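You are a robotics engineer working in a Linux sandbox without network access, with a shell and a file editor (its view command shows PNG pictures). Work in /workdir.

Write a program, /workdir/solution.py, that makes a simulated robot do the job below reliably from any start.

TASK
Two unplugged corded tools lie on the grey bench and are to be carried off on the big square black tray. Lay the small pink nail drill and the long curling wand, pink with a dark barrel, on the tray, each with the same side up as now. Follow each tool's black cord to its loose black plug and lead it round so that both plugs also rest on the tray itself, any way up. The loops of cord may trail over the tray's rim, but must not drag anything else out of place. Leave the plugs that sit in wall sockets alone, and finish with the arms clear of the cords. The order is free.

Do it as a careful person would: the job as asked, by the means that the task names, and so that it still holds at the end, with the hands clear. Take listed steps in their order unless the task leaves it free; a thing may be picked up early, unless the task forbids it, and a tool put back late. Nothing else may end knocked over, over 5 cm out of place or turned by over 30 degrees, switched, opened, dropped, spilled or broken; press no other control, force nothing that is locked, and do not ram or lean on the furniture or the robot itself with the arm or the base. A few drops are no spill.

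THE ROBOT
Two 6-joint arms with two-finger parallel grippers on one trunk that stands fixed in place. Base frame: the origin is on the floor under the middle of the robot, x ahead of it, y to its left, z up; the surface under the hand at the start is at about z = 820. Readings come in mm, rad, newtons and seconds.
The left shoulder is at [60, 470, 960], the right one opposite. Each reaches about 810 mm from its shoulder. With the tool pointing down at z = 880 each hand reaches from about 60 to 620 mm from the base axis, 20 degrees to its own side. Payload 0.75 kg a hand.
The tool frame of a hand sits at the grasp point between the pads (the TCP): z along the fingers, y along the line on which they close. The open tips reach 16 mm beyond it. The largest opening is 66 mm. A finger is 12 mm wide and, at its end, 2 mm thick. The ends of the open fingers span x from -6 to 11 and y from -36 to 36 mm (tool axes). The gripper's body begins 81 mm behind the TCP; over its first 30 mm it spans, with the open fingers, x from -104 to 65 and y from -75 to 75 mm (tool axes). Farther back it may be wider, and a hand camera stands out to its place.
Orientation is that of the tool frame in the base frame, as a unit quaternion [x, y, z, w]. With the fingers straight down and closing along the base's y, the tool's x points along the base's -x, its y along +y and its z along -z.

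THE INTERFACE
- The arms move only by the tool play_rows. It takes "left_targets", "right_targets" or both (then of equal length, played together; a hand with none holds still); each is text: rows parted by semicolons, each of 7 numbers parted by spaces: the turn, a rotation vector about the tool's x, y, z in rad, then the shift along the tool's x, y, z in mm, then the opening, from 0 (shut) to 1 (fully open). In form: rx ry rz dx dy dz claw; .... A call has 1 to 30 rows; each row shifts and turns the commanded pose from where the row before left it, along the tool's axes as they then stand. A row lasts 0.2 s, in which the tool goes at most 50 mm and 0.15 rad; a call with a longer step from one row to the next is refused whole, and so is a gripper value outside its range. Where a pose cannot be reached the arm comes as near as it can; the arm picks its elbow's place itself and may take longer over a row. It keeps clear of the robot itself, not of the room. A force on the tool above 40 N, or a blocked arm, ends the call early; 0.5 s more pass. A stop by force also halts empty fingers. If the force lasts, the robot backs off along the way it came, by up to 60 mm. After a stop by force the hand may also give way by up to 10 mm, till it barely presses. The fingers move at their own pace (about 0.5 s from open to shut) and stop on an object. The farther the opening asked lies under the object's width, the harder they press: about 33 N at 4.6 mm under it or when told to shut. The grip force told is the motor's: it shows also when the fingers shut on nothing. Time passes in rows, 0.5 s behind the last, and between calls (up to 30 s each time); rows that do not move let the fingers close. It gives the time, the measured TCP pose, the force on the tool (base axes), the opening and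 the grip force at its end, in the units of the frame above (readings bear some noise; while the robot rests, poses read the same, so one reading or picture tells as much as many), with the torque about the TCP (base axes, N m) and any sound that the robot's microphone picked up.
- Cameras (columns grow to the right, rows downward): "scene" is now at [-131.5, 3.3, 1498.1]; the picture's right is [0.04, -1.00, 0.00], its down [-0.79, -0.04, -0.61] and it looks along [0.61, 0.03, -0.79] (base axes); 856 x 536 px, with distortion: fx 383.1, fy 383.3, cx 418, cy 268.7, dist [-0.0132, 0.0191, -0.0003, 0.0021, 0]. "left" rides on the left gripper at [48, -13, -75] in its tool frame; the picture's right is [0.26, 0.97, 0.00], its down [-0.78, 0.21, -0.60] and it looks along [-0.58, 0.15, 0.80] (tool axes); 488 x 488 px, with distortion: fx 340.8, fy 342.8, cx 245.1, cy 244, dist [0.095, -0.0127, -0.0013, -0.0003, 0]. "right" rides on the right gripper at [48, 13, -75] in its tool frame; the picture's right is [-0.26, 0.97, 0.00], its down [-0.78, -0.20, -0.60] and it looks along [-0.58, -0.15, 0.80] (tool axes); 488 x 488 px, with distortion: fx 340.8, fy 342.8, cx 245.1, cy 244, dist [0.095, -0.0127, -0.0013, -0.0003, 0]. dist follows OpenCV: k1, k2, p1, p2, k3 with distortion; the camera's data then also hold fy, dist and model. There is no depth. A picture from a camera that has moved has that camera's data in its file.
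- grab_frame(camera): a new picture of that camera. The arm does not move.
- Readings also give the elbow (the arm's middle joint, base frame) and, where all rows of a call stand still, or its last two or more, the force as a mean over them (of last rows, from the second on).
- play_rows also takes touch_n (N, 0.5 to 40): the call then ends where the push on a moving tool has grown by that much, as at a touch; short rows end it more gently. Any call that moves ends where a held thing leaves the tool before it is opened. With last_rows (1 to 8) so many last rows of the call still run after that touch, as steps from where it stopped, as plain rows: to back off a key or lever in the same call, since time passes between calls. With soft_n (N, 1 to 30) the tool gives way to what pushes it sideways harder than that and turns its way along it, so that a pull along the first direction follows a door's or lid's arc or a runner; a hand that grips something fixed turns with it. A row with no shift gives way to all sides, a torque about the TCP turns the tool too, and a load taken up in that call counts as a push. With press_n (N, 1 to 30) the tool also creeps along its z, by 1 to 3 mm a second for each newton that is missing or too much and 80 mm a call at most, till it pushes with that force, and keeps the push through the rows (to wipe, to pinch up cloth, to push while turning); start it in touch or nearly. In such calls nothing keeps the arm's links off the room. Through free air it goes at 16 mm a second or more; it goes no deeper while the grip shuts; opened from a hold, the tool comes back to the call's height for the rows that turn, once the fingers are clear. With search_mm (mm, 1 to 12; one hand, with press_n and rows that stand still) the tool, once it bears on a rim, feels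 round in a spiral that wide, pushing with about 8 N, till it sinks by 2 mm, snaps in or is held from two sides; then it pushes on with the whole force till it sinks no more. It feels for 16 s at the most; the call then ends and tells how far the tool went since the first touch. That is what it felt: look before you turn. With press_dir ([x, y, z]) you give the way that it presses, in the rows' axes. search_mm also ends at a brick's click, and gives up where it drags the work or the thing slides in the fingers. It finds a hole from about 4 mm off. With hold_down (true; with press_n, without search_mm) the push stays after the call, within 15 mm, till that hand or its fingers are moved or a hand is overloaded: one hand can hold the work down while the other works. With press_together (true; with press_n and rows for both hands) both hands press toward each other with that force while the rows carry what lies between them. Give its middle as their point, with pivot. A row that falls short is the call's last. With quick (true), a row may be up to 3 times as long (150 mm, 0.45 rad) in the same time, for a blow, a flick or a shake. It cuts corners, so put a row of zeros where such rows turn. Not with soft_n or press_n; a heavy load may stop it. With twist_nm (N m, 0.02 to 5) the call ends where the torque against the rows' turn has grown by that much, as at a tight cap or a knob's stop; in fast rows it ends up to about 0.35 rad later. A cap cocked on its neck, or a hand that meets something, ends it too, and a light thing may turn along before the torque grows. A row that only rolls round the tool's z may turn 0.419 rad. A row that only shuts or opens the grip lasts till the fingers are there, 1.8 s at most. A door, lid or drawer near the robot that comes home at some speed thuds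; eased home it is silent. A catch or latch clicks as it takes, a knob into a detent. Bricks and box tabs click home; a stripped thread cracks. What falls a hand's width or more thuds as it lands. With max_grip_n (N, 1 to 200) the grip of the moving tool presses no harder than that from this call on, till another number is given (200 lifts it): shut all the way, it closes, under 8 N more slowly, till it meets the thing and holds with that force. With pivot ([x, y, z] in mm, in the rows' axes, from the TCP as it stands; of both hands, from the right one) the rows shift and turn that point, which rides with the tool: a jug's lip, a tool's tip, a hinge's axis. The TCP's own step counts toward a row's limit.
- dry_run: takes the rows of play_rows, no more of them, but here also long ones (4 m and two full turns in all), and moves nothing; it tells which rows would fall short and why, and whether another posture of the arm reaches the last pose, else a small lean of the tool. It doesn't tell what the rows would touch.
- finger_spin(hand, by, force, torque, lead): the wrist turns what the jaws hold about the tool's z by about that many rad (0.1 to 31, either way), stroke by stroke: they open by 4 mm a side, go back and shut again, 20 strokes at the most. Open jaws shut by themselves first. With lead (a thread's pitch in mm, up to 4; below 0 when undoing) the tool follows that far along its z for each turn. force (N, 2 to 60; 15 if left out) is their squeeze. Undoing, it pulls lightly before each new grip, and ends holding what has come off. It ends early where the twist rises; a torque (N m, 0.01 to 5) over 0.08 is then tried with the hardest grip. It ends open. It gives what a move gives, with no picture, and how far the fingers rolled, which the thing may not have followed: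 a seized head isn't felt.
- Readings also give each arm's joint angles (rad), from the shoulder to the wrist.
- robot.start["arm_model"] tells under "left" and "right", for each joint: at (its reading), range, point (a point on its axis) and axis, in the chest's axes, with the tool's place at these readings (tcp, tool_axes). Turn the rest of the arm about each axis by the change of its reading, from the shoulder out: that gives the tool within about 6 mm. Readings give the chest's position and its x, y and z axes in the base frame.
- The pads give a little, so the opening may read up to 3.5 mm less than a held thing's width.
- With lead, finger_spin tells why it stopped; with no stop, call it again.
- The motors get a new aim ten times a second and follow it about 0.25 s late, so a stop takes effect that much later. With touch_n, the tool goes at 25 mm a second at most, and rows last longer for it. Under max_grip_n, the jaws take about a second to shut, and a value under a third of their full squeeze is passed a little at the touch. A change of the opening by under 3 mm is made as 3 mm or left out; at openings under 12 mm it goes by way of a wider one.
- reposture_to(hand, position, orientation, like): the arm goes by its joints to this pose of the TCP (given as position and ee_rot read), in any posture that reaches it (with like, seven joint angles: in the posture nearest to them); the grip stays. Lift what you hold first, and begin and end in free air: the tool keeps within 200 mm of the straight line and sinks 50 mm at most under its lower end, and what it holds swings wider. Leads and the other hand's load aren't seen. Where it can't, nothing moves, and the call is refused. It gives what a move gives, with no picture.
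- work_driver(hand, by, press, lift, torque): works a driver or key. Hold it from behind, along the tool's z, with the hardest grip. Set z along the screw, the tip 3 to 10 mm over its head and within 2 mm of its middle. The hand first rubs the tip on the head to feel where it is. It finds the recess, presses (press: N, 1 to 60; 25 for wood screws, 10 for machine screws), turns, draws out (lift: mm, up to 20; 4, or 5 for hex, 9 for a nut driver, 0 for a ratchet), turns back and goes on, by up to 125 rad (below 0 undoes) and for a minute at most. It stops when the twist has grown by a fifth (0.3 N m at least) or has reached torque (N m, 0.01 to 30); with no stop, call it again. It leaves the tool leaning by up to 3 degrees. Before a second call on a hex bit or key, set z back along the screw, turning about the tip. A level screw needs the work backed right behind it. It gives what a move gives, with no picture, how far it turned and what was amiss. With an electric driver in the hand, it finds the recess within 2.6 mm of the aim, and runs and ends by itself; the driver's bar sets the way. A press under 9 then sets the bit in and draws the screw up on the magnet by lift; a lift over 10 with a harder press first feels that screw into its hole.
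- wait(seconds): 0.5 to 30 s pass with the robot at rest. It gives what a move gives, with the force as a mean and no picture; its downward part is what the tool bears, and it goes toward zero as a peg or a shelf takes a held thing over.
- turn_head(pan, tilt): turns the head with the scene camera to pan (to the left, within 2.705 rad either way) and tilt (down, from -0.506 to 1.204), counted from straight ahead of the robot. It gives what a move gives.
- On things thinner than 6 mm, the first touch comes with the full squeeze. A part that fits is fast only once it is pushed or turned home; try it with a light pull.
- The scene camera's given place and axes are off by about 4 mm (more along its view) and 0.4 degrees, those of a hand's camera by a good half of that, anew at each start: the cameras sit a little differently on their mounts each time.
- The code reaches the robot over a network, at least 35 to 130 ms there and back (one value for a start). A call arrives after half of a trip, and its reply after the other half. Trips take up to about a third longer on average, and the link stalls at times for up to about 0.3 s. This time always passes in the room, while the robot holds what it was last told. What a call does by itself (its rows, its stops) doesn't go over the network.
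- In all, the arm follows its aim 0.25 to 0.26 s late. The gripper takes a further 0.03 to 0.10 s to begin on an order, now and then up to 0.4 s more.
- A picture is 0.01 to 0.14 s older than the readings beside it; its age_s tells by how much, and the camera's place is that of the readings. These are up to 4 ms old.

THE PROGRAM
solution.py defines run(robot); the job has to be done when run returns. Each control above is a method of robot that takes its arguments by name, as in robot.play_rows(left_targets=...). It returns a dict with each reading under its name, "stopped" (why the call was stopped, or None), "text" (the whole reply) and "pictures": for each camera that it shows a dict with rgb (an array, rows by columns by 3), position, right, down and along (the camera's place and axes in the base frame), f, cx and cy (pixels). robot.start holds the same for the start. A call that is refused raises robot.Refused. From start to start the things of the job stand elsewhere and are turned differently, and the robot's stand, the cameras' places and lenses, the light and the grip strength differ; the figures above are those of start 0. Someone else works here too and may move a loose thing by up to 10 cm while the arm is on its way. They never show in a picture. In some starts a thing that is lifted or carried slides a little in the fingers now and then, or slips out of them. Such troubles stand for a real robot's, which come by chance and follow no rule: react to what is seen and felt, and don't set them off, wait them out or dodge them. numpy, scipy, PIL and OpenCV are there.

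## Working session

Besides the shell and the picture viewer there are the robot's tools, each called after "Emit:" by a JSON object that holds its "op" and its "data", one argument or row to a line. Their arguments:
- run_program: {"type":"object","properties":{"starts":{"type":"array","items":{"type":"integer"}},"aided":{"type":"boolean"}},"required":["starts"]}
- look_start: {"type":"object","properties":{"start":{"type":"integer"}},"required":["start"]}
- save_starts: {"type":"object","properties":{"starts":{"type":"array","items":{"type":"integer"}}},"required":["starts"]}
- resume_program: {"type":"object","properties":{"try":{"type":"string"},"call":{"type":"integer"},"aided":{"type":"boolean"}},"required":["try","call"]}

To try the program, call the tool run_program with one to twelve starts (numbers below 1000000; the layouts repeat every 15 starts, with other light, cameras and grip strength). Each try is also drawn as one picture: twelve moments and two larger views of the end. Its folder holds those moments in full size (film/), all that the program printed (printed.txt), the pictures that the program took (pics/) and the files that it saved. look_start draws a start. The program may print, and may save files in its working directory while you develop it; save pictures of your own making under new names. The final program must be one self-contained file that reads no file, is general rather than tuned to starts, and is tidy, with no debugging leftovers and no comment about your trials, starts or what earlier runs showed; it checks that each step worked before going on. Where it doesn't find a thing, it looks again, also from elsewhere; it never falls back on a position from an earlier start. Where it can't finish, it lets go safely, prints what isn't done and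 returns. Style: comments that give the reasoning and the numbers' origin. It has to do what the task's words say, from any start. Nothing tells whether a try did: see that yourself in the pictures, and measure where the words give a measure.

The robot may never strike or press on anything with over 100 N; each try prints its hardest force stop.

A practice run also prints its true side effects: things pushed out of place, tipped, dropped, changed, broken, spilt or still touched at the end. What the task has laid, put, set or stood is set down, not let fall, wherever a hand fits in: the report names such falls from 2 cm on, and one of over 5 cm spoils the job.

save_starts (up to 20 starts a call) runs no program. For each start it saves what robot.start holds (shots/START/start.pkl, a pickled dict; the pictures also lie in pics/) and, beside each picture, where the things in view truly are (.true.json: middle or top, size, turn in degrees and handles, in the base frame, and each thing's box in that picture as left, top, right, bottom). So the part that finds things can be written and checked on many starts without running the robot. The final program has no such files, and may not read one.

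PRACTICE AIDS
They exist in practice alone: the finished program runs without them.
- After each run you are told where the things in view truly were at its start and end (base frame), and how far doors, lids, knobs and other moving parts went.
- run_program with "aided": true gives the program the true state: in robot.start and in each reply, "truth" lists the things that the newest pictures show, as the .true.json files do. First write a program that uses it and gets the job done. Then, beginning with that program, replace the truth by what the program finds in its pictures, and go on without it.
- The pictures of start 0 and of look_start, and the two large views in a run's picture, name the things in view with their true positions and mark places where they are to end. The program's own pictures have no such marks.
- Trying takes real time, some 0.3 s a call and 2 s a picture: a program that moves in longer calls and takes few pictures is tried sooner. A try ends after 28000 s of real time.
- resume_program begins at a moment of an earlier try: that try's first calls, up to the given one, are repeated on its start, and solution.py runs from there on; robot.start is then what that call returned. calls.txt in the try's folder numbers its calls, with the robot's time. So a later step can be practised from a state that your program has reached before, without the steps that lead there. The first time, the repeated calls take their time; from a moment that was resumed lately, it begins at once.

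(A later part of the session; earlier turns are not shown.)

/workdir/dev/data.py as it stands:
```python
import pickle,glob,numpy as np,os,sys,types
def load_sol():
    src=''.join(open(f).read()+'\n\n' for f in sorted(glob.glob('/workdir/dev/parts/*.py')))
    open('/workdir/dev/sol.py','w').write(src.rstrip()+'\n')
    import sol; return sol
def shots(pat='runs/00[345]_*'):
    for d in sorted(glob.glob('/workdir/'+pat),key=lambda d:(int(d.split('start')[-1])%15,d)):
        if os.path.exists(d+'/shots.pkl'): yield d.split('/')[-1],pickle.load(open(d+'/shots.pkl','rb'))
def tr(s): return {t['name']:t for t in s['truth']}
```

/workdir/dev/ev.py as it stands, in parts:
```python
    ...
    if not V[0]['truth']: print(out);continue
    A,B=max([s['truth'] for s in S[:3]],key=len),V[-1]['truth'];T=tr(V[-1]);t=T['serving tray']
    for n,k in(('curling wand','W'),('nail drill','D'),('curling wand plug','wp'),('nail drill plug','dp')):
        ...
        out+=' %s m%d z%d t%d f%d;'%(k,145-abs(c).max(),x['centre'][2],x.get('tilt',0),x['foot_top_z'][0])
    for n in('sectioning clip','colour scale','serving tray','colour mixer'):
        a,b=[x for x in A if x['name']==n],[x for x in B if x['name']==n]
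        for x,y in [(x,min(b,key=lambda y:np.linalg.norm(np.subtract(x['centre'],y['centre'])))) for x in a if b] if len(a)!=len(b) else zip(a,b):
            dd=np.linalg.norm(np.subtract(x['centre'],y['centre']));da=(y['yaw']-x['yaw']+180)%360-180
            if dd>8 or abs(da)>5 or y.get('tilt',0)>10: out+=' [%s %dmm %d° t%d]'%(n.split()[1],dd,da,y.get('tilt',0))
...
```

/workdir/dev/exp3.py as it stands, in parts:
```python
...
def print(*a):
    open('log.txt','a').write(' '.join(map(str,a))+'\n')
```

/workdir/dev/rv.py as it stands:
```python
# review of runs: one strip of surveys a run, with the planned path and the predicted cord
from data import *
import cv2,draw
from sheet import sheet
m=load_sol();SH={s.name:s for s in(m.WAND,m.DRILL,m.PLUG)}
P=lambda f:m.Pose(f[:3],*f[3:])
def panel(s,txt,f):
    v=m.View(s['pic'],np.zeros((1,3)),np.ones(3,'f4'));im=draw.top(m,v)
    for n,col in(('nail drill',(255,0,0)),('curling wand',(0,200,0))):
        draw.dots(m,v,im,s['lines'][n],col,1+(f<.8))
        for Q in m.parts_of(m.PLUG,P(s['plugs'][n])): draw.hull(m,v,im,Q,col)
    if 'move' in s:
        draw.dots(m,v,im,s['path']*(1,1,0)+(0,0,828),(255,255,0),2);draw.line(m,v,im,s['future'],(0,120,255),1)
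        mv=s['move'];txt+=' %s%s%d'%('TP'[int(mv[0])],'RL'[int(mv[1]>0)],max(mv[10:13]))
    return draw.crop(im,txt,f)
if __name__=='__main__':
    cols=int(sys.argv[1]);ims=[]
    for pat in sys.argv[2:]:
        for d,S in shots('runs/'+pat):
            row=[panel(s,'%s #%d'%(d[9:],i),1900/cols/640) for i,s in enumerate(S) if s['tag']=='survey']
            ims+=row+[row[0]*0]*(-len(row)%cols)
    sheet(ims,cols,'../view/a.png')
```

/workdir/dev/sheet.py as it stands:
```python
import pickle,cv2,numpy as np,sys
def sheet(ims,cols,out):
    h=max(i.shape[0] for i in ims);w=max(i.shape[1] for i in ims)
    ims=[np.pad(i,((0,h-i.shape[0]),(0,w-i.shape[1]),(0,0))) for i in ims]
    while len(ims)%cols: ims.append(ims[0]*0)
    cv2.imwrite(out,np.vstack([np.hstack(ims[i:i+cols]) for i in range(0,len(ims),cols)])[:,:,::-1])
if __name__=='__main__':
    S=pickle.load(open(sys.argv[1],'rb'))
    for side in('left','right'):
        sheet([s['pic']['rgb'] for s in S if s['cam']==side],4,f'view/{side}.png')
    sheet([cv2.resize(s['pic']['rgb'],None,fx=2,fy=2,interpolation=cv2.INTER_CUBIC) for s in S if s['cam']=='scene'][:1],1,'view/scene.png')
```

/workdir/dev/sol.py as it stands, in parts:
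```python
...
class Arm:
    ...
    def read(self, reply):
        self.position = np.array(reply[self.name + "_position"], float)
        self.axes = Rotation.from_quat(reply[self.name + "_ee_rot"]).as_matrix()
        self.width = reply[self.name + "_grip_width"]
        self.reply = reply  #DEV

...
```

Emit:
{"op": "run_program", "data": {
  "starts": [0,1,2,3,4,5,6,7],
  "aided": true
}}

```text
start 0: the program ran to its end; ended at 216 s after 72 calls; force stops 0; side effects: none; picture: runs/008_start0/film.png
truly, at the start (base frame, mm): nail drill middle [411.0, 229.0, 834.0], turned 179.0 degrees; serving tray middle [397.0, -1.0, 827.0], turned -95.0 degrees; curling wand middle [479.0, -266.0, 841.0], turned -89.0 degrees; curling wand plug middle [330.0, -431.0, 841.0], turned -161.0 degrees; nail drill plug middle [457.0, 355.0, 843.0], turned 157.0 degrees; nail drill switch middle [415.0, 230.0, 851.0], turned to -12.0 degrees (shut -12.0, open 12.0); nail drill bit middle [314.0, 230.0, 834.0], turned to -0.0 degrees (shut 0.0, open 360.0); nail drill cord middle [334.0, 294.0, 834.0]; colour mixer paddle middle [662.0, 105.0, 1083.0], turned to 0.0 degrees (shut 0.0, open 360.0); colour mixer switch middle [604.0, 43.0, 841.0], turned to -12.0 degrees (shut -12.0, open 12.0); curling wand switch middle [548.0, -265.0, 865.0], turned to -12.0 degrees (shut -12.0, open 12.0); sectioning clip lever middle [480.0, 447.0, 832.0], turned to -0.0 degrees (shut 0.0, open 30.0); sectioning clip middle [480.0, 447.0, 821.0], turned -93.0 degrees; sectioning clip lever middle [508.0, 445.0, 832.0], turned to -0.0 degrees (shut 0.0, open 30.0); sectioning clip middle [508.0, 445.0, 821.0], turned -91.0 degrees; curling wand cord middle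 [546.0, -421.0, 839.0]
truly, at the end (base frame, mm): nail drill middle [411.0, 229.0, 834.0], turned 179.0 degrees; serving tray middle [397.0, -1.0, 827.0], turned -95.0 degrees; curling wand middle [389.0, 6.0, 845.0], turned -56.0 degrees; curling wand plug middle [460.0, -88.0, 845.0], turned -124.0 degrees; nail drill plug middle [492.0, 262.0, 839.0], turned 38.0 degrees; sectioning clip lever middle [480.0, 447.0, 832.0], turned to -0.0 degrees (shut 0.0, open 30.0); sectioning clip middle [480.0, 447.0, 821.0], turned -93.0 degrees; sectioning clip lever middle [480.0, 555.0, 832.0], turned to -0.0 degrees (shut 0.0, open 30.0); colour scale tare button middle [504.0, -530.0, 839.0], slid to -0.0 (shut 0.0, open 2.0); sectioning clip lever middle [508.0, 445.0, 832.0], turned to -0.0 degrees (shut 0.0, open 30.0); sectioning clip middle [480.0, 555.0, 821.0], turned -92.0 degrees; sectioning clip middle [508.0, 445.0, 821.0], turned -91.0 degrees; sectioning clip lever middle [508.0, 555.0, 832.0], turned to -0.0 degrees (shut 0.0, open 30.0); sectioning clip middle [508.0, 555.0, 821.0], turned -85.0 degrees; nail drill cord middle [437.0, 268.0, 830.0]; nail drill switch middle [415.0, 230.0, 851.0], turned to -12.0 degrees (shut -12.0, open 12.0)
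truly, parts that move: nail drill switch turns from -12 (shut) to 12 (open) degrees: -12 at the start, -12 to -12 on the way, -12 at the end; nail drill bit turns from 0 (shut) to 360 (open) degrees: -0 at the start, -0 to -0 on the way, -0 at the end; colour mixer paddle turns from 0 (shut) to 360 (open) degrees: 0 at the start, 0 to 0 on the way, 0 at the end; colour mixer switch turns from -12 (shut) to 12 (open) degrees: -12 at the start, -12 to -12 on the way, -12 at the end; curling wand switch turns from -12 (shut) to 12 (open) degrees: -12 at the start, -12 to -12 on the way, -12 at the end; sectioning clip lever turns from 0 (shut) to 30 (open) degrees: -0 at the start, -0 to -0 on the way, -0 at the end; sectioning clip lever turns from 0 (shut) to 30 (open) degrees: -0 at the start, -0 to -0 on the way, -0 at the end; sectioning clip lever turns from 0 (shut) to 30 (open) degrees: -0 at the start, -0 to -0 on the way, -0 at the end
Not done: the nail drill is not on the tray; the nail drill's plug is not on the tray

start 1: the program ran to its end; ended at 366 s after 136 calls; force stops 0; side effects: none; picture: runs/008_start1/film.png
truly, at the start (base frame, mm): nail drill middle [390.0, 294.0, 834.0], turned -101.0 degrees; serving tray middle [420.0, 0.0, 827.0], turned 0.0 degrees; curling wand middle [516.0, -247.0, 841.0], turned -101.0 degrees; curling wand plug middle [251.0, -285.0, 841.0], turned -10.0 degrees; nail drill plug middle [477.0, 198.0, 841.0], turned -130.0 degrees; nail drill bit middle [371.0, 199.0, 834.0], turned to -0.0 degrees (shut 0.0, open 360.0); nail drill switch middle [390.0, 298.0, 851.0], turned to -12.0 degrees (shut -12.0, open 12.0); colour mixer switch middle [604.0, 93.0, 841.0], turned to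 -12.0 degrees (shut -12.0, open 12.0); colour mixer paddle middle [662.0, 155.0, 1083.0], turned to 0.0 degrees (shut 0.0, open 360.0); curling wand cord middle [417.0, -390.0, 829.0]; curling wand switch middle [584.0, -259.0, 865.0], turned to -12.0 degrees (shut -12.0, open 12.0); nail drill cord middle [580.0, 362.0, 826.0]; colour scale tare button middle [504.0, -480.0, 839.0], slid to -0.0 (shut 0.0, open 2.0); sectioning clip lever middle [480.0, 495.0, 832.0], turned to -0.0 degrees (shut 0.0, open 30.0); sectioning clip middle [480.0, 495.0, 821.0], turned -93.0 degrees; sectioning clip lever middle [508.0, 495.0, 832.0], turned to -0.0 degrees (shut 0.0, open 30.0)
truly, at the end (base frame, mm): nail drill middle [323.0, 27.0, 844.0], turned -91.0 degrees; serving tray middle [428.0, 3.0, 827.0], turned 2.0 degrees; curling wand middle [413.0, -8.0, 845.0], turned -46.0 degrees; curling wand plug middle [407.0, -87.0, 845.0], turned -16.0 degrees; nail drill plug middle [413.0, 82.0, 845.0], turned -115.0 degrees; sectioning clip lever middle [480.0, 495.0, 832.0], turned to -0.0 degrees (shut 0.0, open 30.0); colour scale tare button middle [504.0, -480.0, 839.0], slid to -0.0 (shut 0.0, open 2.0); sectioning clip middle [480.0, 495.0, 821.0], turned -93.0 degrees; sectioning clip lever middle [508.0, 495.0, 832.0], turned to -0.0 degrees (shut 0.0, open 30.0); sectioning clip middle [508.0, 495.0, 821.0], turned -91.0 degrees; sectioning clip lever middle [480.0, 605.0, 832.0], turned to -0.0 degrees (shut 0.0, open 30.0); sectioning clip middle [480.0, 605.0, 821.0], turned -92.0 degrees; sectioning clip lever middle [508.0, 605.0, 832.0], turned to -0.0 degrees (shut 0.0, open 30.0); sectioning clip middle [508.0, 605.0, 821.0], turned -85.0 degrees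; colour scale middle [590.0, -425.0, 829.0], turned -90.0 degrees; nail drill cord middle [470.0, 210.0, 838.0]
truly, parts that move: nail drill bit turns from 0 (shut) to 360 (open) degrees: -0 at the start, -0.3 to -0 on the way, -0.3 at the end; nail drill switch turns from -12 (shut) to 12 (open) degrees: -12 at the start, -12 to -12 on the way, -12 at the end; colour mixer switch turns from -12 (shut) to 12 (open) degrees: -12 at the start, -12 to -12 on the way, -12 at the end; colour mixer paddle turns from 0 (shut) to 360 (open) degrees: 0 at the start, 0 to 0 on the way, 0 at the end; curling wand switch turns from -12 (shut) to 12 (open) degrees: -12 at the start, -12 to -12 on the way, -12 at the end; colour scale tare button slides from 0 (shut) to 2 (open) mm: -0 at the start, -0 to -0 on the way, -0 at the end; sectioning clip lever turns from 0 (shut) to 30 (open) degrees: -0 at the start, -0 to -0 on the way, -0 at the end; sectioning clip lever turns from 0 (shut) to 30 (open) degrees: -0 at the start, -0 to -0 on the way, -0 at the end
Both tools and both plugs lie on the tray.

start 2: the program ran to its end; ended at 279 s after 96 calls; force stops 0; side effects: none; picture: runs/008_start2/film.png
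truly, at the start (base frame, mm): nail drill middle [296.0, 354.0, 834.0], turned 163.0 degrees; serving tray middle [389.0, 96.0, 827.0], turned 102.0 degrees; curling wand middle [363.0, -347.0, 841.0], turned 162.0 degrees; curling wand plug middle [222.0, -385.0, 841.0], turned -50.0 degrees; nail drill plug middle [598.0, 341.0, 841.0], turned 130.0 degrees; nail drill switch middle [300.0, 353.0, 851.0], turned to -12.0 degrees (shut -12.0, open 12.0); nail drill cord middle [554.0, 224.0, 837.0]; colour mixer switch middle [604.0, 143.0, 841.0], turned to -12.0 degrees (shut -12.0, open 12.0); nail drill bit middle [203.0, 382.0, 834.0], turned to 0.0 degrees (shut 0.0, open 360.0); colour mixer paddle middle [662.0, 205.0, 1083.0], turned to 0.0 degrees (shut 0.0, open 360.0); curling wand switch middle [342.0, -413.0, 865.0], turned to -12.0 degrees (shut -12.0, open 12.0)
truly, at the end (base frame, mm): nail drill middle [423.0, 148.0, 838.0], turned 161.0 degrees; serving tray middle [388.0, 95.0, 827.0], turned 102.0 degrees; curling wand middle [386.0, 87.0, 845.0], turned -123.0 degrees; curling wand plug middle [318.0, 41.0, 842.0], turned 42.0 degrees; nail drill plug middle [440.0, 201.0, 845.0], turned -162.0 degrees; colour scale tare button middle [504.0, -430.0, 839.0], slid to -0.0 (shut 0.0, open 2.0); sectioning clip lever middle [480.0, 545.0, 832.0], turned to -0.0 degrees (shut 0.0, open 30.0); sectioning clip middle [480.0, 545.0, 821.0], turned -93.0 degrees; sectioning clip lever middle [508.0, 545.0, 832.0], turned to -0.0 degrees (shut 0.0, open 30.0); sectioning clip middle [508.0, 545.0, 821.0], turned -91.0 degrees; sectioning clip lever middle [480.0, 655.0, 832.0], turned to -0.0 degrees (shut 0.0, open 30.0); sectioning clip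 middle [480.0, 655.0, 821.0], turned -92.0 degrees; sectioning clip lever middle [508.0, 655.0, 832.0], turned to -0.0 degrees (shut 0.0, open 30.0); sectioning clip middle [508.0, 655.0, 821.0], turned -85.0 degrees; colour scale middle [590.0, -375.0, 829.0], turned -90.0 degrees; nail drill bit middle [331.0, 180.0, 838.0], turned to -0.0 degrees (shut 0.0, open 360.0)
truly, parts that move: nail drill switch turns from -12 (shut) to 12 (open) degrees: -12 at the start, -12 to -12 on the way, -12 at the end; colour mixer switch turns from -12 (shut) to 12 (open) degrees: -12 at the start, -12 to -12 on the way, -12 at the end; nail drill bit turns from 0 (shut) to 360 (open) degrees: 0 at the start, 0 to 0 on the way, -0 at the end; colour mixer paddle turns from 0 (shut) to 360 (open) degrees: 0 at the start, 0 to 0 on the way, 0 at the end; curling wand switch turns from -12 (shut) to 12 (open) degrees: -12 at the start, -12 to -12 on the way, -12 at the end; sectioning clip lever turns from 0 (shut) to 30 (open) degrees: -0 at the start, -0 to -0 on the way, -0 at the end; sectioning clip lever turns from 0 (shut) to 30 (open) degrees: -0 at the start, -0 to -0 on the way, -0 at the end; sectioning clip lever turns from 0 (shut) to 30 (open) degrees: -0 at the start, -0 to -0 on the way, -0 at the end
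Both tools and both plugs lie on the tray.

start 3: the program ran to its end; ended at 212 s after 72 calls; force stops 0; side effects: none; picture: runs/008_start3/film.png
truly, at the start (base frame, mm): nail drill middle [341.0, 296.0, 834.0], turned 92.0 degrees; serving tray middle [439.0, 44.0, 827.0], turned 177.0 degrees; curling wand middle [476.0, -178.0, 841.0], turned -87.0 degrees; curling wand plug middle [471.0, -346.0, 841.0], turned -28.0 degrees; nail drill plug middle [695.0, 342.0, 841.0], turned -94.0 degrees; curling wand switch middle [545.0, -174.0, 865.0], turned to -12.0 degrees (shut -12.0, open 12.0); nail drill switch middle [342.0, 293.0, 851.0], turned to -12.0 degrees (shut -12.0, open 12.0); nail drill bit middle [338.0, 394.0, 834.0], turned to -0.0 degrees (shut 0.0, open 360.0); nail drill cord middle [367.0, 419.0, 823.0]; colour mixer paddle middle [712.0, 205.0, 1083.0], turned to 0.0 degrees (shut 0.0, open 360.0); colour scale tare button middle [554.0, -430.0, 839.0], slid to -0.0 (shut 0.0, open 2.0); colour mixer switch middle [654.0, 143.0, 841.0], turned to -12.0 degrees (shut -12.0, open 12.0); colour scale middle [640.0, -375.0, 829.0], turned -90.0 degrees; curling wand cord middle [620.0, -402.0, 830.0]
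truly, at the end (base frame, mm): nail drill middle [453.0, 81.0, 838.0], turned -6.0 degrees; serving tray middle [439.0, 44.0, 827.0], turned 177.0 degrees; curling wand middle [429.0, 10.0, 845.0], turned -127.0 degrees; curling wand plug middle [361.0, -70.0, 844.0], turned -13.0 degrees; nail drill plug middle [492.0, 146.0, 845.0], turned -160.0 degrees; colour scale tare button middle [441.0, -353.0, 839.0], slid to -0.0 (shut 0.0, open 2.0); nail drill cord middle [410.0, 327.0, 828.0]; sectioning clip lever middle [530.0, 545.0, 832.0], turned to -0.0 degrees (shut 0.0, open 30.0); sectioning clip middle [530.0, 545.0, 821.0], turned -93.0 degrees; sectioning clip lever middle [558.0, 545.0, 832.0], turned to -0.0 degrees (shut 0.0, open 30.0); sectioning clip middle [558.0, 545.0, 821.0], turned -91.0 degrees; colour scale middle [518.0, -286.0, 829.0], turned -82.0 degrees; sectioning clip lever middle [530.0, 655.0, 832.0], turned to -0.0 degrees (shut 0.0, open 30.0); sectioning clip middle [530.0, 655.0, 821.0], turned -92.0 degrees; curling wand cord middle [510.0, -241.0, 835.0]; sectioning clip lever middle [558.0, 655.0, 832.0], turned to -0.0 degrees (shut 0.0, open 30.0)
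truly, parts that move: curling wand switch turns from -12 (shut) to 12 (open) degrees: -12 at the start, -12 to -12 on the way, -12 at the end; nail drill switch turns from -12 (shut) to 12 (open) degrees: -12 at the start, -12 to -12 on the way, -12 at the end; nail drill bit turns from 0 (shut) to 360 (open) degrees: -0 at the start, -0 to -0 on the way, 0 at the end; colour mixer paddle turns from 0 (shut) to 360 (open) degrees: 0 at the start, 0 to 0 on the way, 0 at the end; colour scale tare button slides from 0 (shut) to 2 (open) mm: -0 at the start, -0 to -0 on the way, -0 at the end; colour mixer switch turns from -12 (shut) to 12 (open) degrees: -12 at the start, -12 to -12 on the way, -12 at the end; sectioning clip lever turns from 0 (shut) to 30 (open) degrees: -0 at the start, -0 to -0 on the way, -0 at the end; sectioning clip lever turns from 0 (shut) to 30 (open) degrees: -0 at the start, -0 to -0 on the way, -0 at the end
Both tools and both plugs lie on the tray.

start 4: the program ran to its end; ended at 255 s after 89 calls; force stops 0; side effects: none; picture: runs/008_start4/film.png
truly, at the start (base frame, mm): nail drill middle [444.0, 230.0, 834.0], turned -18.0 degrees; serving tray middle [418.0, -17.0, 827.0], turned 171.0 degrees; curling wand middle [566.0, -336.0, 841.0], turned 88.0 degrees; curling wand plug middle [355.0, -335.0, 841.0], turned -47.0 degrees; nail drill plug middle [611.0, 242.0, 841.0], turned -133.0 degrees; curling wand cord middle [331.0, -199.0, 838.0]; curling wand switch middle [497.0, -334.0, 865.0], turned to -12.0 degrees (shut -12.0, open 12.0); nail drill switch middle [441.0, 230.0, 851.0], turned to -12.0 degrees (shut -12.0, open 12.0); nail drill bit middle [537.0, 199.0, 834.0], turned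 to -0.0 degrees (shut 0.0, open 360.0); colour mixer switch middle [654.0, 43.0, 841.0], turned to -12.0 degrees (shut -12.0, open 12.0); colour mixer paddle middle [712.0, 105.0, 1083.0], turned to 0.0 degrees (shut 0.0, open 360.0); colour scale tare button middle [554.0, -530.0, 839.0], slid to -0.0 (shut 0.0, open 2.0); colour scale middle [640.0, -475.0, 829.0], turned -90.0 degrees; nail drill cord middle [475.0, 440.0, 827.0]; red tint pump middle [812.0, -135.0, 1023.0], slid to -0.0 (shut 0.0, open 14.0); developer pump middle [812.0, -295.0, 1023.0], slid to -0.0 (shut 0.0, open 14.0)
truly, at the end (base frame, mm): nail drill middle [420.0, 58.0, 839.0], turned -41.0 degrees; serving tray middle [418.0, -17.0, 827.0], turned 171.0 degrees; curling wand middle [414.0, -21.0, 845.0], turned -141.0 degrees; curling wand plug middle [347.0, -93.0, 846.0], turned 109.0 degrees; nail drill plug middle [482.0, 71.0, 845.0], turned -144.0 degrees; sectioning clip lever middle [481.0, 394.0, 832.0], turned to -0.0 degrees (shut 0.0, open 30.0); sectioning clip middle [481.0, 394.0, 822.0], turned -106.0 degrees; sectioning clip lever middle [530.0, 445.0, 832.0], turned to -0.0 degrees (shut 0.0, open 30.0); sectioning clip middle [530.0, 445.0, 821.0], turned -93.0 degrees; colour scale tare button middle [554.0, -530.0, 839.0], slid to -0.0 (shut 0.0, open 2.0); nail drill cord middle [426.0, 274.0, 829.0]; sectioning clip lever middle [558.0, 445.0, 832.0], turned to -0.0 degrees (shut 0.0, open 30.0); sectioning clip lever middle [557.0, 554.0, 832.0], turned to -0.0 degrees (shut 0.0, open 30.0); sectioning clip middle [558.0, 445.0, 821.0], turned -91.0 degrees; sectioning clip middle [557.0, 555.0, 821.0], turned -86.0 degrees; curling wand cord middle [367.0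, -206.0, 837.0]
truly, parts that move: curling wand switch turns from -12 (shut) to 12 (open) degrees: -12 at the start, -12 to -12 on the way, -12 at the end; nail drill switch turns from -12 (shut) to 12 (open) degrees: -12 at the start, -12 to -12 on the way, -12 at the end; nail drill bit turns from 0 (shut) to 360 (open) degrees: -0 at the start, -0 to -0 on the way, -0 at the end; colour mixer switch turns from -12 (shut) to 12 (open) degrees: -12 at the start, -12 to -12 on the way, -12 at the end; colour mixer paddle turns from 0 (shut) to 360 (open) degrees: 0 at the start, 0 to 0 on the way, 0 at the end; colour scale tare button slides from 0 (shut) to 2 (open) mm: -0 at the start, -0 to -0 on the way, -0 at the end; red tint pump slides from 0 (shut) to 14 (open) mm: -0 at the start, -0 to -0 on the way, -0 at the end; developer pump slides from 0 (shut) to 14 (open) mm: -0 at the start, -0 to -0 on the way, -0 at the end
Both tools and both plugs lie on the tray.

start 5: the program ran to its end; ended at 236 s after 77 calls; force stops 0; side effects: none; picture: runs/008_start5/film.png
truly, at the start (base frame, mm): nail drill middle [427.0, 368.0, 834.0], turned -37.0 degrees; serving tray middle [419.0, 10.0, 827.0], turned -20.0 degrees; curling wand middle [420.0, -231.0, 841.0], turned 91.0 degrees; curling wand plug middle [490.0, -398.0, 841.0], turned 72.0 degrees; nail drill plug middle [639.0, 341.0, 841.0], turned -18.0 degrees; curling wand switch middle [351.0, -232.0, 865.0], turned to -12.0 degrees (shut -12.0, open 12.0); curling wand cord middle [480.0, -214.0, 841.0]; nail drill switch middle [423.0, 369.0, 851.0], turned to -12.0 degrees (shut -12.0, open 12.0); nail drill bit middle [505.0, 310.0, 834.0], turned to -0.0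 degrees (shut 0.0, open 360.0); colour mixer switch middle [654.0, 93.0, 841.0], turned to -12.0 degrees (shut -12.0, open 12.0); nail drill cord middle [488.0, 441.0, 827.0]; colour mixer paddle middle [712.0, 155.0, 1083.0], turned to 0.0 degrees (shut 0.0, open 360.0); sectioning clip lever middle [530.0, 495.0, 832.0], turned to -0.0 degrees (shut 0.0, open 30.0); sectioning clip middle [530.0, 495.0, 821.0], turned -93.0 degrees; sectioning clip lever middle [558.0, 495.0, 832.0], turned to -0.0 degrees (shut 0.0, open 30.0); sectioning clip middle [558.0, 495.0, 821.0], turned -91.0 degrees
truly, at the end (base frame, mm): nail drill middle [404.0, 105.0, 838.0], turned 0.0 degrees; serving tray middle [419.0, 10.0, 827.0], turned -20.0 degrees; curling wand middle [414.0, 36.0, 845.0], turned 119.0 degrees; curling wand plug middle [493.0, -50.0, 845.0], turned 99.0 degrees; nail drill plug middle [401.0, -67.0, 845.0], turned -76.0 degrees; sectioning clip lever middle [531.0, 495.0, 832.0], turned to -0.0 degrees (shut 0.0, open 30.0); colour scale tare button middle [554.0, -480.0, 839.0], slid to -0.0 (shut 0.0, open 2.0); sectioning clip middle [531.0, 495.0, 821.0], turned -93.0 degrees; sectioning clip lever middle [558.0, 495.0, 832.0], turned to -0.0 degrees (shut 0.0, open 30.0); sectioning clip lever middle [528.0, 605.0, 832.0], turned to -0.0 degrees (shut 0.0, open 30.0); sectioning clip middle [558.0, 495.0, 821.0], turned -91.0 degrees; sectioning clip middle [528.0, 605.0, 821.0], turned -95.0 degrees; sectioning clip lever middle [558.0, 605.0, 832.0], turned to -0.0 degrees (shut 0.0, open 30.0); sectioning clip middle [558.0, 605.0, 821.0], turned -85.0 degrees; nail drill cord middle [319.0, 145.0, 840.0]; colour scale middle [640.0, -425.0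, 829.0], turned -90.0 degrees
truly, parts that move: curling wand switch turns from -12 (shut) to 12 (open) degrees: -12 at the start, -12 to -12 on the way, -12 at the end; nail drill switch turns from -12 (shut) to 12 (open) degrees: -12 at the start, -12 to -12 on the way, -12 at the end; nail drill bit turns from 0 (shut) to 360 (open) degrees: -0 at the start, -0 to -0 on the way, 0 at the end; colour mixer switch turns from -12 (shut) to 12 (open) degrees: -12 at the start, -12 to -12 on the way, -12 at the end; colour mixer paddle turns from 0 (shut) to 360 (open) degrees: 0 at the start, 0 to 0 on the way, 0 at the end; sectioning clip lever turns from 0 (shut) to 30 (open) degrees: -0 at the start, -0 to -0 on the way, -0 at the end; sectioning clip lever turns from 0 (shut) to 30 (open) degrees: -0 at the start, -0 to -0 on the way, -0 at the end; sectioning clip lever turns from 0 (shut) to 30 (open) degrees: -0 at the start, -0 to -0 on the way, -0 at the end
Both tools and both plugs lie on the tray.

start 6: the program ran to its end; ended at 240 s after 85 calls; force stops 0; side effects: none; picture: runs/008_start6/film.png
truly, at the start (base frame, mm): nail drill middle [399.0, 325.0, 834.0], turned -158.0 degrees; serving tray middle [363.0, 46.0, 827.0], turned -88.0 degrees; curling wand middle [494.0, -230.0, 841.0], turned 93.0 degrees; curling wand plug middle [454.0, -403.0, 841.0], turned 27.0 degrees; nail drill plug middle [654.0, 386.0, 841.0], turned 94.0 degrees; curling wand switch middle [425.0, -234.0, 865.0], turned to -12.0 degrees (shut -12.0, open 12.0); nail drill bit middle [308.0, 289.0, 834.0], turned to -0.0 degrees (shut 0.0, open 360.0); nail drill switch middle [402.0, 327.0, 851.0], turned to -12.0 degrees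 (shut -12.0, open 12.0); curling wand cord middle [296.0, -388.0, 818.0]; colour mixer switch middle [654.0, 143.0, 841.0], turned to -12.0 degrees (shut -12.0, open 12.0); nail drill cord middle [671.0, 205.0, 833.0]; colour mixer paddle middle [712.0, 205.0, 1083.0], turned to 0.0 degrees (shut 0.0, open 360.0); colour scale tare button middle [554.0, -430.0, 839.0], slid to -0.0 (shut 0.0, open 2.0); colour scale middle [640.0, -375.0, 829.0], turned -90.0 degrees
truly, at the end (base frame, mm): nail drill middle [390.0, 152.0, 838.0], turned 177.0 degrees; serving tray middle [363.0, 46.0, 827.0], turned -88.0 degrees; curling wand middle [352.0, 48.0, 845.0], turned -137.0 degrees; curling wand plug middle [314.0, -58.0, 845.0], turned 105.0 degrees; nail drill plug middle [291.0, 9.0, 846.0], turned 149.0 degrees; sectioning clip lever middle [530.0, 545.0, 832.0], turned to -0.0 degrees (shut 0.0, open 30.0); colour scale tare button middle [554.0, -430.0, 839.0], slid to -0.0 (shut 0.0, open 2.0); sectioning clip middle [530.0, 545.0, 821.0], turned -93.0 degrees; sectioning clip lever middle [558.0, 545.0, 832.0], turned to -0.0 degrees (shut 0.0, open 30.0); sectioning clip middle [558.0, 545.0, 821.0], turned -91.0 degrees; curling wand cord middle [391.0, -186.0, 847.0]; sectioning clip lever middle [530.0, 655.0, 832.0], turned to -0.0 degrees (shut 0.0, open 30.0); sectioning clip middle [530.0, 655.0, 821.0], turned -92.0 degrees; sectioning clip lever middle [558.0, 655.0, 832.0], turned to -0.0 degrees (shut 0.0, open 30.0); nail drill switch middle [394.0, 152.0, 855.0], turned to -12.0 degrees (shut -12.0, open 12.0); nail drill bit middle [293.0, 157.0, 838.0], turned to 0.0 degrees (shut 0.0, open 360.0)
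truly, parts that move: curling wand switch turns from -12 (shut) to 12 (open) degrees: -12 at the start, -12 to -12 on the way, -12 at the end; nail drill bit turns from 0 (shut) to 360 (open) degrees: -0 at the start, -0 to -0 on the way, 0 at the end; nail drill switch turns from -12 (shut) to 12 (open) degrees: -12 at the start, -12 to -12 on the way, -12 at the end; colour mixer switch turns from -12 (shut) to 12 (open) degrees: -12 at the start, -12 to -12 on the way, -12 at the end; colour mixer paddle turns from 0 (shut) to 360 (open) degrees: 0 at the start, 0 to 0 on the way, -0 at the end; colour scale tare button slides from 0 (shut) to 2 (open) mm: -0 at the start, -0 to -0 on the way, -0 at the end; sectioning clip lever turns from 0 (shut) to 30 (open) degrees: -0 at the start, -0 to -0 on the way, -0 at the end; sectioning clip lever turns from 0 (shut) to 30 (open) degrees: -0 at the start, -0 to -0 on the way, -0 at the end
Both tools and both plugs lie on the tray.

start 7: the program ran to its end; ended at 221 s after 72 calls; force stops 0; side effects: none; picture: runs/008_start7/film.png
truly, at the start (base frame, mm): nail drill middle [394.0, 388.0, 834.0], turned -164.0 degrees; serving tray middle [399.0, 112.0, 827.0], turned 9.0 degrees; curling wand middle [360.0, -282.0, 841.0], turned 52.0 degrees; curling wand plug middle [377.0, -443.0, 841.0], turned 115.0 degrees; nail drill plug middle [543.0, 421.0, 841.0], turned 73.0 degrees; curling wand switch middle [306.0, -239.0, 865.0], turned to -12.0 degrees (shut -12.0, open 12.0); nail drill bit middle [300.0, 361.0, 834.0], turned to -0.0 degrees (shut 0.0, open 360.0); curling wand cord middle [444.0, -192.0, 829.0]; nail drill switch middle [397.0, 390.0, 851.0], turned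 to -12.0 degrees (shut -12.0, open 12.0); nail drill cord middle [592.0, 250.0, 839.0]; colour mixer switch middle [654.0, 143.0, 841.0], turned to -12.0 degrees (shut -12.0, open 12.0); colour mixer paddle middle [712.0, 205.0, 1083.0], turned to 0.0 degrees (shut 0.0, open 360.0)
truly, at the end (base frame, mm): nail drill middle [477.0, 165.0, 844.0], turned -89.0 degrees; serving tray middle [394.0, 108.0, 827.0], turned 9.0 degrees; curling wand middle [385.0, 68.0, 845.0], turned -113.0 degrees; curling wand plug middle [431.0, 111.0, 848.0], turned -136.0 degrees; nail drill plug middle [370.0, 164.0, 843.0], turned -1.0 degrees; colour scale tare button middle [554.0, -430.0, 839.0], slid to -0.0 (shut 0.0, open 2.0); sectioning clip lever middle [530.0, 545.0, 832.0], turned to -0.0 degrees (shut 0.0, open 30.0); sectioning clip middle [530.0, 545.0, 821.0], turned -93.0 degrees; sectioning clip lever middle [558.0, 545.0, 832.0], turned to -0.0 degrees (shut 0.0, open 30.0); sectioning clip middle [558.0, 545.0, 821.0], turned -91.0 degrees; sectioning clip lever middle [530.0, 655.0, 832.0], turned to -0.0 degrees (shut 0.0, open 30.0); sectioning clip middle [530.0, 655.0, 821.0], turned -92.0 degrees; sectioning clip lever middle [558.0, 655.0, 832.0], turned to -0.0 degrees (shut 0.0, open 30.0); nail drill switch middle [475.0, 170.0, 861.0], turned to -12.0 degrees (shut -12.0, open 12.0); sectioning clip middle [558.0, 655.0, 821.0], turned -85.0 degrees; colour scale middle [640.0, -375.0, 829.0], turned -90.0 degrees
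truly, parts that move: curling wand switch turns from -12 (shut) to 12 (open) degrees: -12 at the start, -12 to -12 on the way, -12 at the end; nail drill bit turns from 0 (shut) to 360 (open) degrees: -0 at the start, -0 to -0 on the way, 0 at the end; nail drill switch turns from -12 (shut) to 12 (open) degrees: -12 at the start, -12 to -12 on the way, -12 at the end; colour mixer switch turns from -12 (shut) to 12 (open) degrees: -12 at the start, -12 to -12 on the way, -12 at the end; colour mixer paddle turns from 0 (shut) to 360 (open) degrees: 0 at the start, 0 to 0 on the way, 0 at the end; sectioning clip lever turns from 0 (shut) to 30 (open) degrees: -0 at the start, -0 to -0 on the way, -0 at the end; sectioning clip lever turns from 0 (shut) to 30 (open) degrees: -0 at the start, -0 to -0 on the way, -0 at the end; sectioning clip lever turns from 0 (shut) to 30 (open) degrees: -0 at the start, -0 to -0 on the way, -0 at the end
Both tools and both plugs lie on the tray.
```

```bash
cd /workdir/dev && python - <<'E'
t=open('ev.py').read()
t=t.replace("""        if len(a)!=len(b): out+=' %s count'%n;continue
        for x,y in zip(a,b):
""","""        for x,y in [(x,min(b,key=lambda y:np.linalg.norm(np.subtract(x['centre'],y['centre'])))) for x in a if b] if len(a)!=len(b) else zip(a,b):
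""").replace("A,B=V[0]['truth'],V[-1]['truth']","A,B=max([s['truth'] for s in S[:3]],key=len),V[-1]['truth']")
open('ev.py','w').write(t)
E
python ev.py '008*'
```

```text
0 moves 4 nograsp 0 stop 0 | W m136 z845 t0 f823; D m-85 z834 t0 f820; wp m63 z845 t0 f824; dp m-125 z839 t30 f810;
1 moves 7 nograsp 3 stop 0 | W m129 z845 t0 f824; D m40 z844 t23 f821; wp m55 z845 t7 f822; dp m65 z845 t4 f823; [tray 8mm 2° t0]
2 moves 4 nograsp 2 stop 1 | W m137 z845 t1 f821; D m99 z838 t0 f824; wp m65 z842 t37 f812; dp m52 z845 t14 f819;
3 moves 4 nograsp 0 stop 0 | W m110 z845 t0 f823; D m107 z838 t0 f824; wp m27 z844 t20 f817; dp m40 z845 t6 f822;
4 moves 5 nograsp 0 stop 0 | W m140 z845 t0 f824; D m70 z839 t2 f824; wp m58 z846 t25 f815; dp m48 z845 t8 f821; [clip 27mm 6° t0]
5 moves 4 nograsp 1 stop 0 | W m122 z845 t0 f824; D m60 z838 t1 f824; wp m54 z845 t12 f820; dp m66 z845 t4 f822;
6 moves 4 nograsp 0 stop 1 | W m134 z845 t0 f824; D m40 z838 t0 f824; wp m42 z845 t8 f821; dp m71 z846 t12 f820;
7 moves 4 nograsp 0 stop 0 | W m106 z845 t3 f817; D m54 z844 t5 f824; wp m107 z848 t172 f824; dp m85 z843 t90 f824;
```

```bash
cd /workdir/dev && python - <<'E'
t=open('ev.py').read()
i=t.index("    for n in('sectioning clip'")
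t=t[:i]+"""    A=[x for s in S[:3] for x in s['truth']]
    for y in B:
        a=[x for x in A if x['name']==y['name']]
        if a and y['name'] in('sectioning clip','colour scale','serving tray','colour mixer'):
            x=min(a,key=lambda x:np.linalg.norm(np.subtract(x['centre'],y['centre'])))
            dd=np.linalg.norm(np.subtract(x['centre'],y['centre']));da=(y['yaw']-x['yaw']+180)%360-180
            if dd>8 or abs(da)>5 or y.get('tilt',0)>10: out+=' [%s %dmm %d° t%d]'%(y['name'].split()[1],dd,da,y.get('tilt',0))
    print(out)
"""
open('ev.py','w').write(t)
E
python rv.py 5 '008_start[0357]'; grep  '^found\|^PLAN\|^SURV' ../runs/008_start0/log.txt | cut -c1-150 | head -20;  grep -A3 '^STOP' ../runs/008_start[26]/log.txt | cut -c1-150
```

```text
SURVEY 0 ('curl', 0, 0, 340) ('nail', 0, 0, 188)
found [(4.9, [0, 1]), (6.2, [0, 0, 1])]
PLAN curling wand 4.98 
SURVEY 6 ('curl', 1, 0, 320) ('nail', 0, 0, 188)
found [(2.5, [1])]
PLAN curling wand 2.36 
SURVEY 10 ('curl', 1, 1, 432) ('nail', 0, 0, 188)
found [(11.7, [1, 0, 1]), (11.7, [0, 1, 1]), (12.0, [0, 1]), (12.6, [1, 0, 0]), (13.0, [0, 1, 0]), (13.2, [0, 0, 1]), (13.6, [1, 1, 0]), (15.1, [1, 0]
PLAN nail drill 10.70 
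SURVEY 14 ('curl', 1, 1, 432) ('nail', 0, 0, 240)
found [(10.1, [1, 0, 1]), (11.6, [0, 0, 1]), (12.8, [1, 0]), (13.3, [0, 1]), (13.7, [0, 1, 0]), (15.1, [1, 0, 0]), (15.4, [1, 1, 0]), (16.8, [0, 1, 1]
PLAN nail drill 11.24 
SURVEY 18 ('curl', 1, 1, 432) ('nail', 0, 0, 380)
found []
PLAN nail drill 16.00
found []
PLAN nail drill 16.00
found []
PLAN nail drill 16.00
found []
../runs/008_start2/log.txt:STOP stopped in row 5 (right hand): the held thing left the tool; the commanded pose is now the measured one
../runs/008_start2/log.txt-    right 155.00 [ 351. -380.  923.] [0.1 0.  0. ] F [3.2, 2.3, 2.5] w 0.00 q [ 0.38  0.06  0.    1.99 -0.13  1.29 -0.78] 
../runs/008_start2/log.txt-    right 156.80 [ 363. -363. 1056.] [-0.5 -0.8 -8.9] F [-1.0, -1.1, -8.7] w 0.00 q [ 0.41  0.02  0.    1.62 -0.12  1.73 -0
../runs/008_start2/log.txt-    right 159.50 [ 320. -470. 1120.] [ 1.8  1.7 -2.9] F [12.0, 0.3, 8.3] w 66.00 q [ 0.   -0.3   0.    1.7   0.01  1.75 -0.
--
../runs/008_start6/log.txt:STOP stopped in row 6 (right hand): the held thing left the tool; the commanded pose is now the measured one
../runs/008_start6/log.txt-    right 98.90 [ 453. -403.  920.] [ 0.1 -0.1  0. ] F [-1.0, -0.4, -1.0] w 0.00 q [ 0.19  0.19  0.    1.81 -0.05  1.09 -1.
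../runs/008_start6/log.txt-    right 100.70 [ 448. -400. 1054.] [  0.7  -1.1 -12. ] F [-0.2, -0.7, -8.5] w 0.00 q [ 0.2   0.1   0.    1.51 -0.04  1.5 
../runs/008_start6/log.txt-    right 104.20 [ 320. -470. 1120.] [ 3.2  0.  -1.4] F [12.0, 0.0, 6.1] w 66.00 q [-0.   -0.3   0.    1.69  0.    1.75 -0.
```

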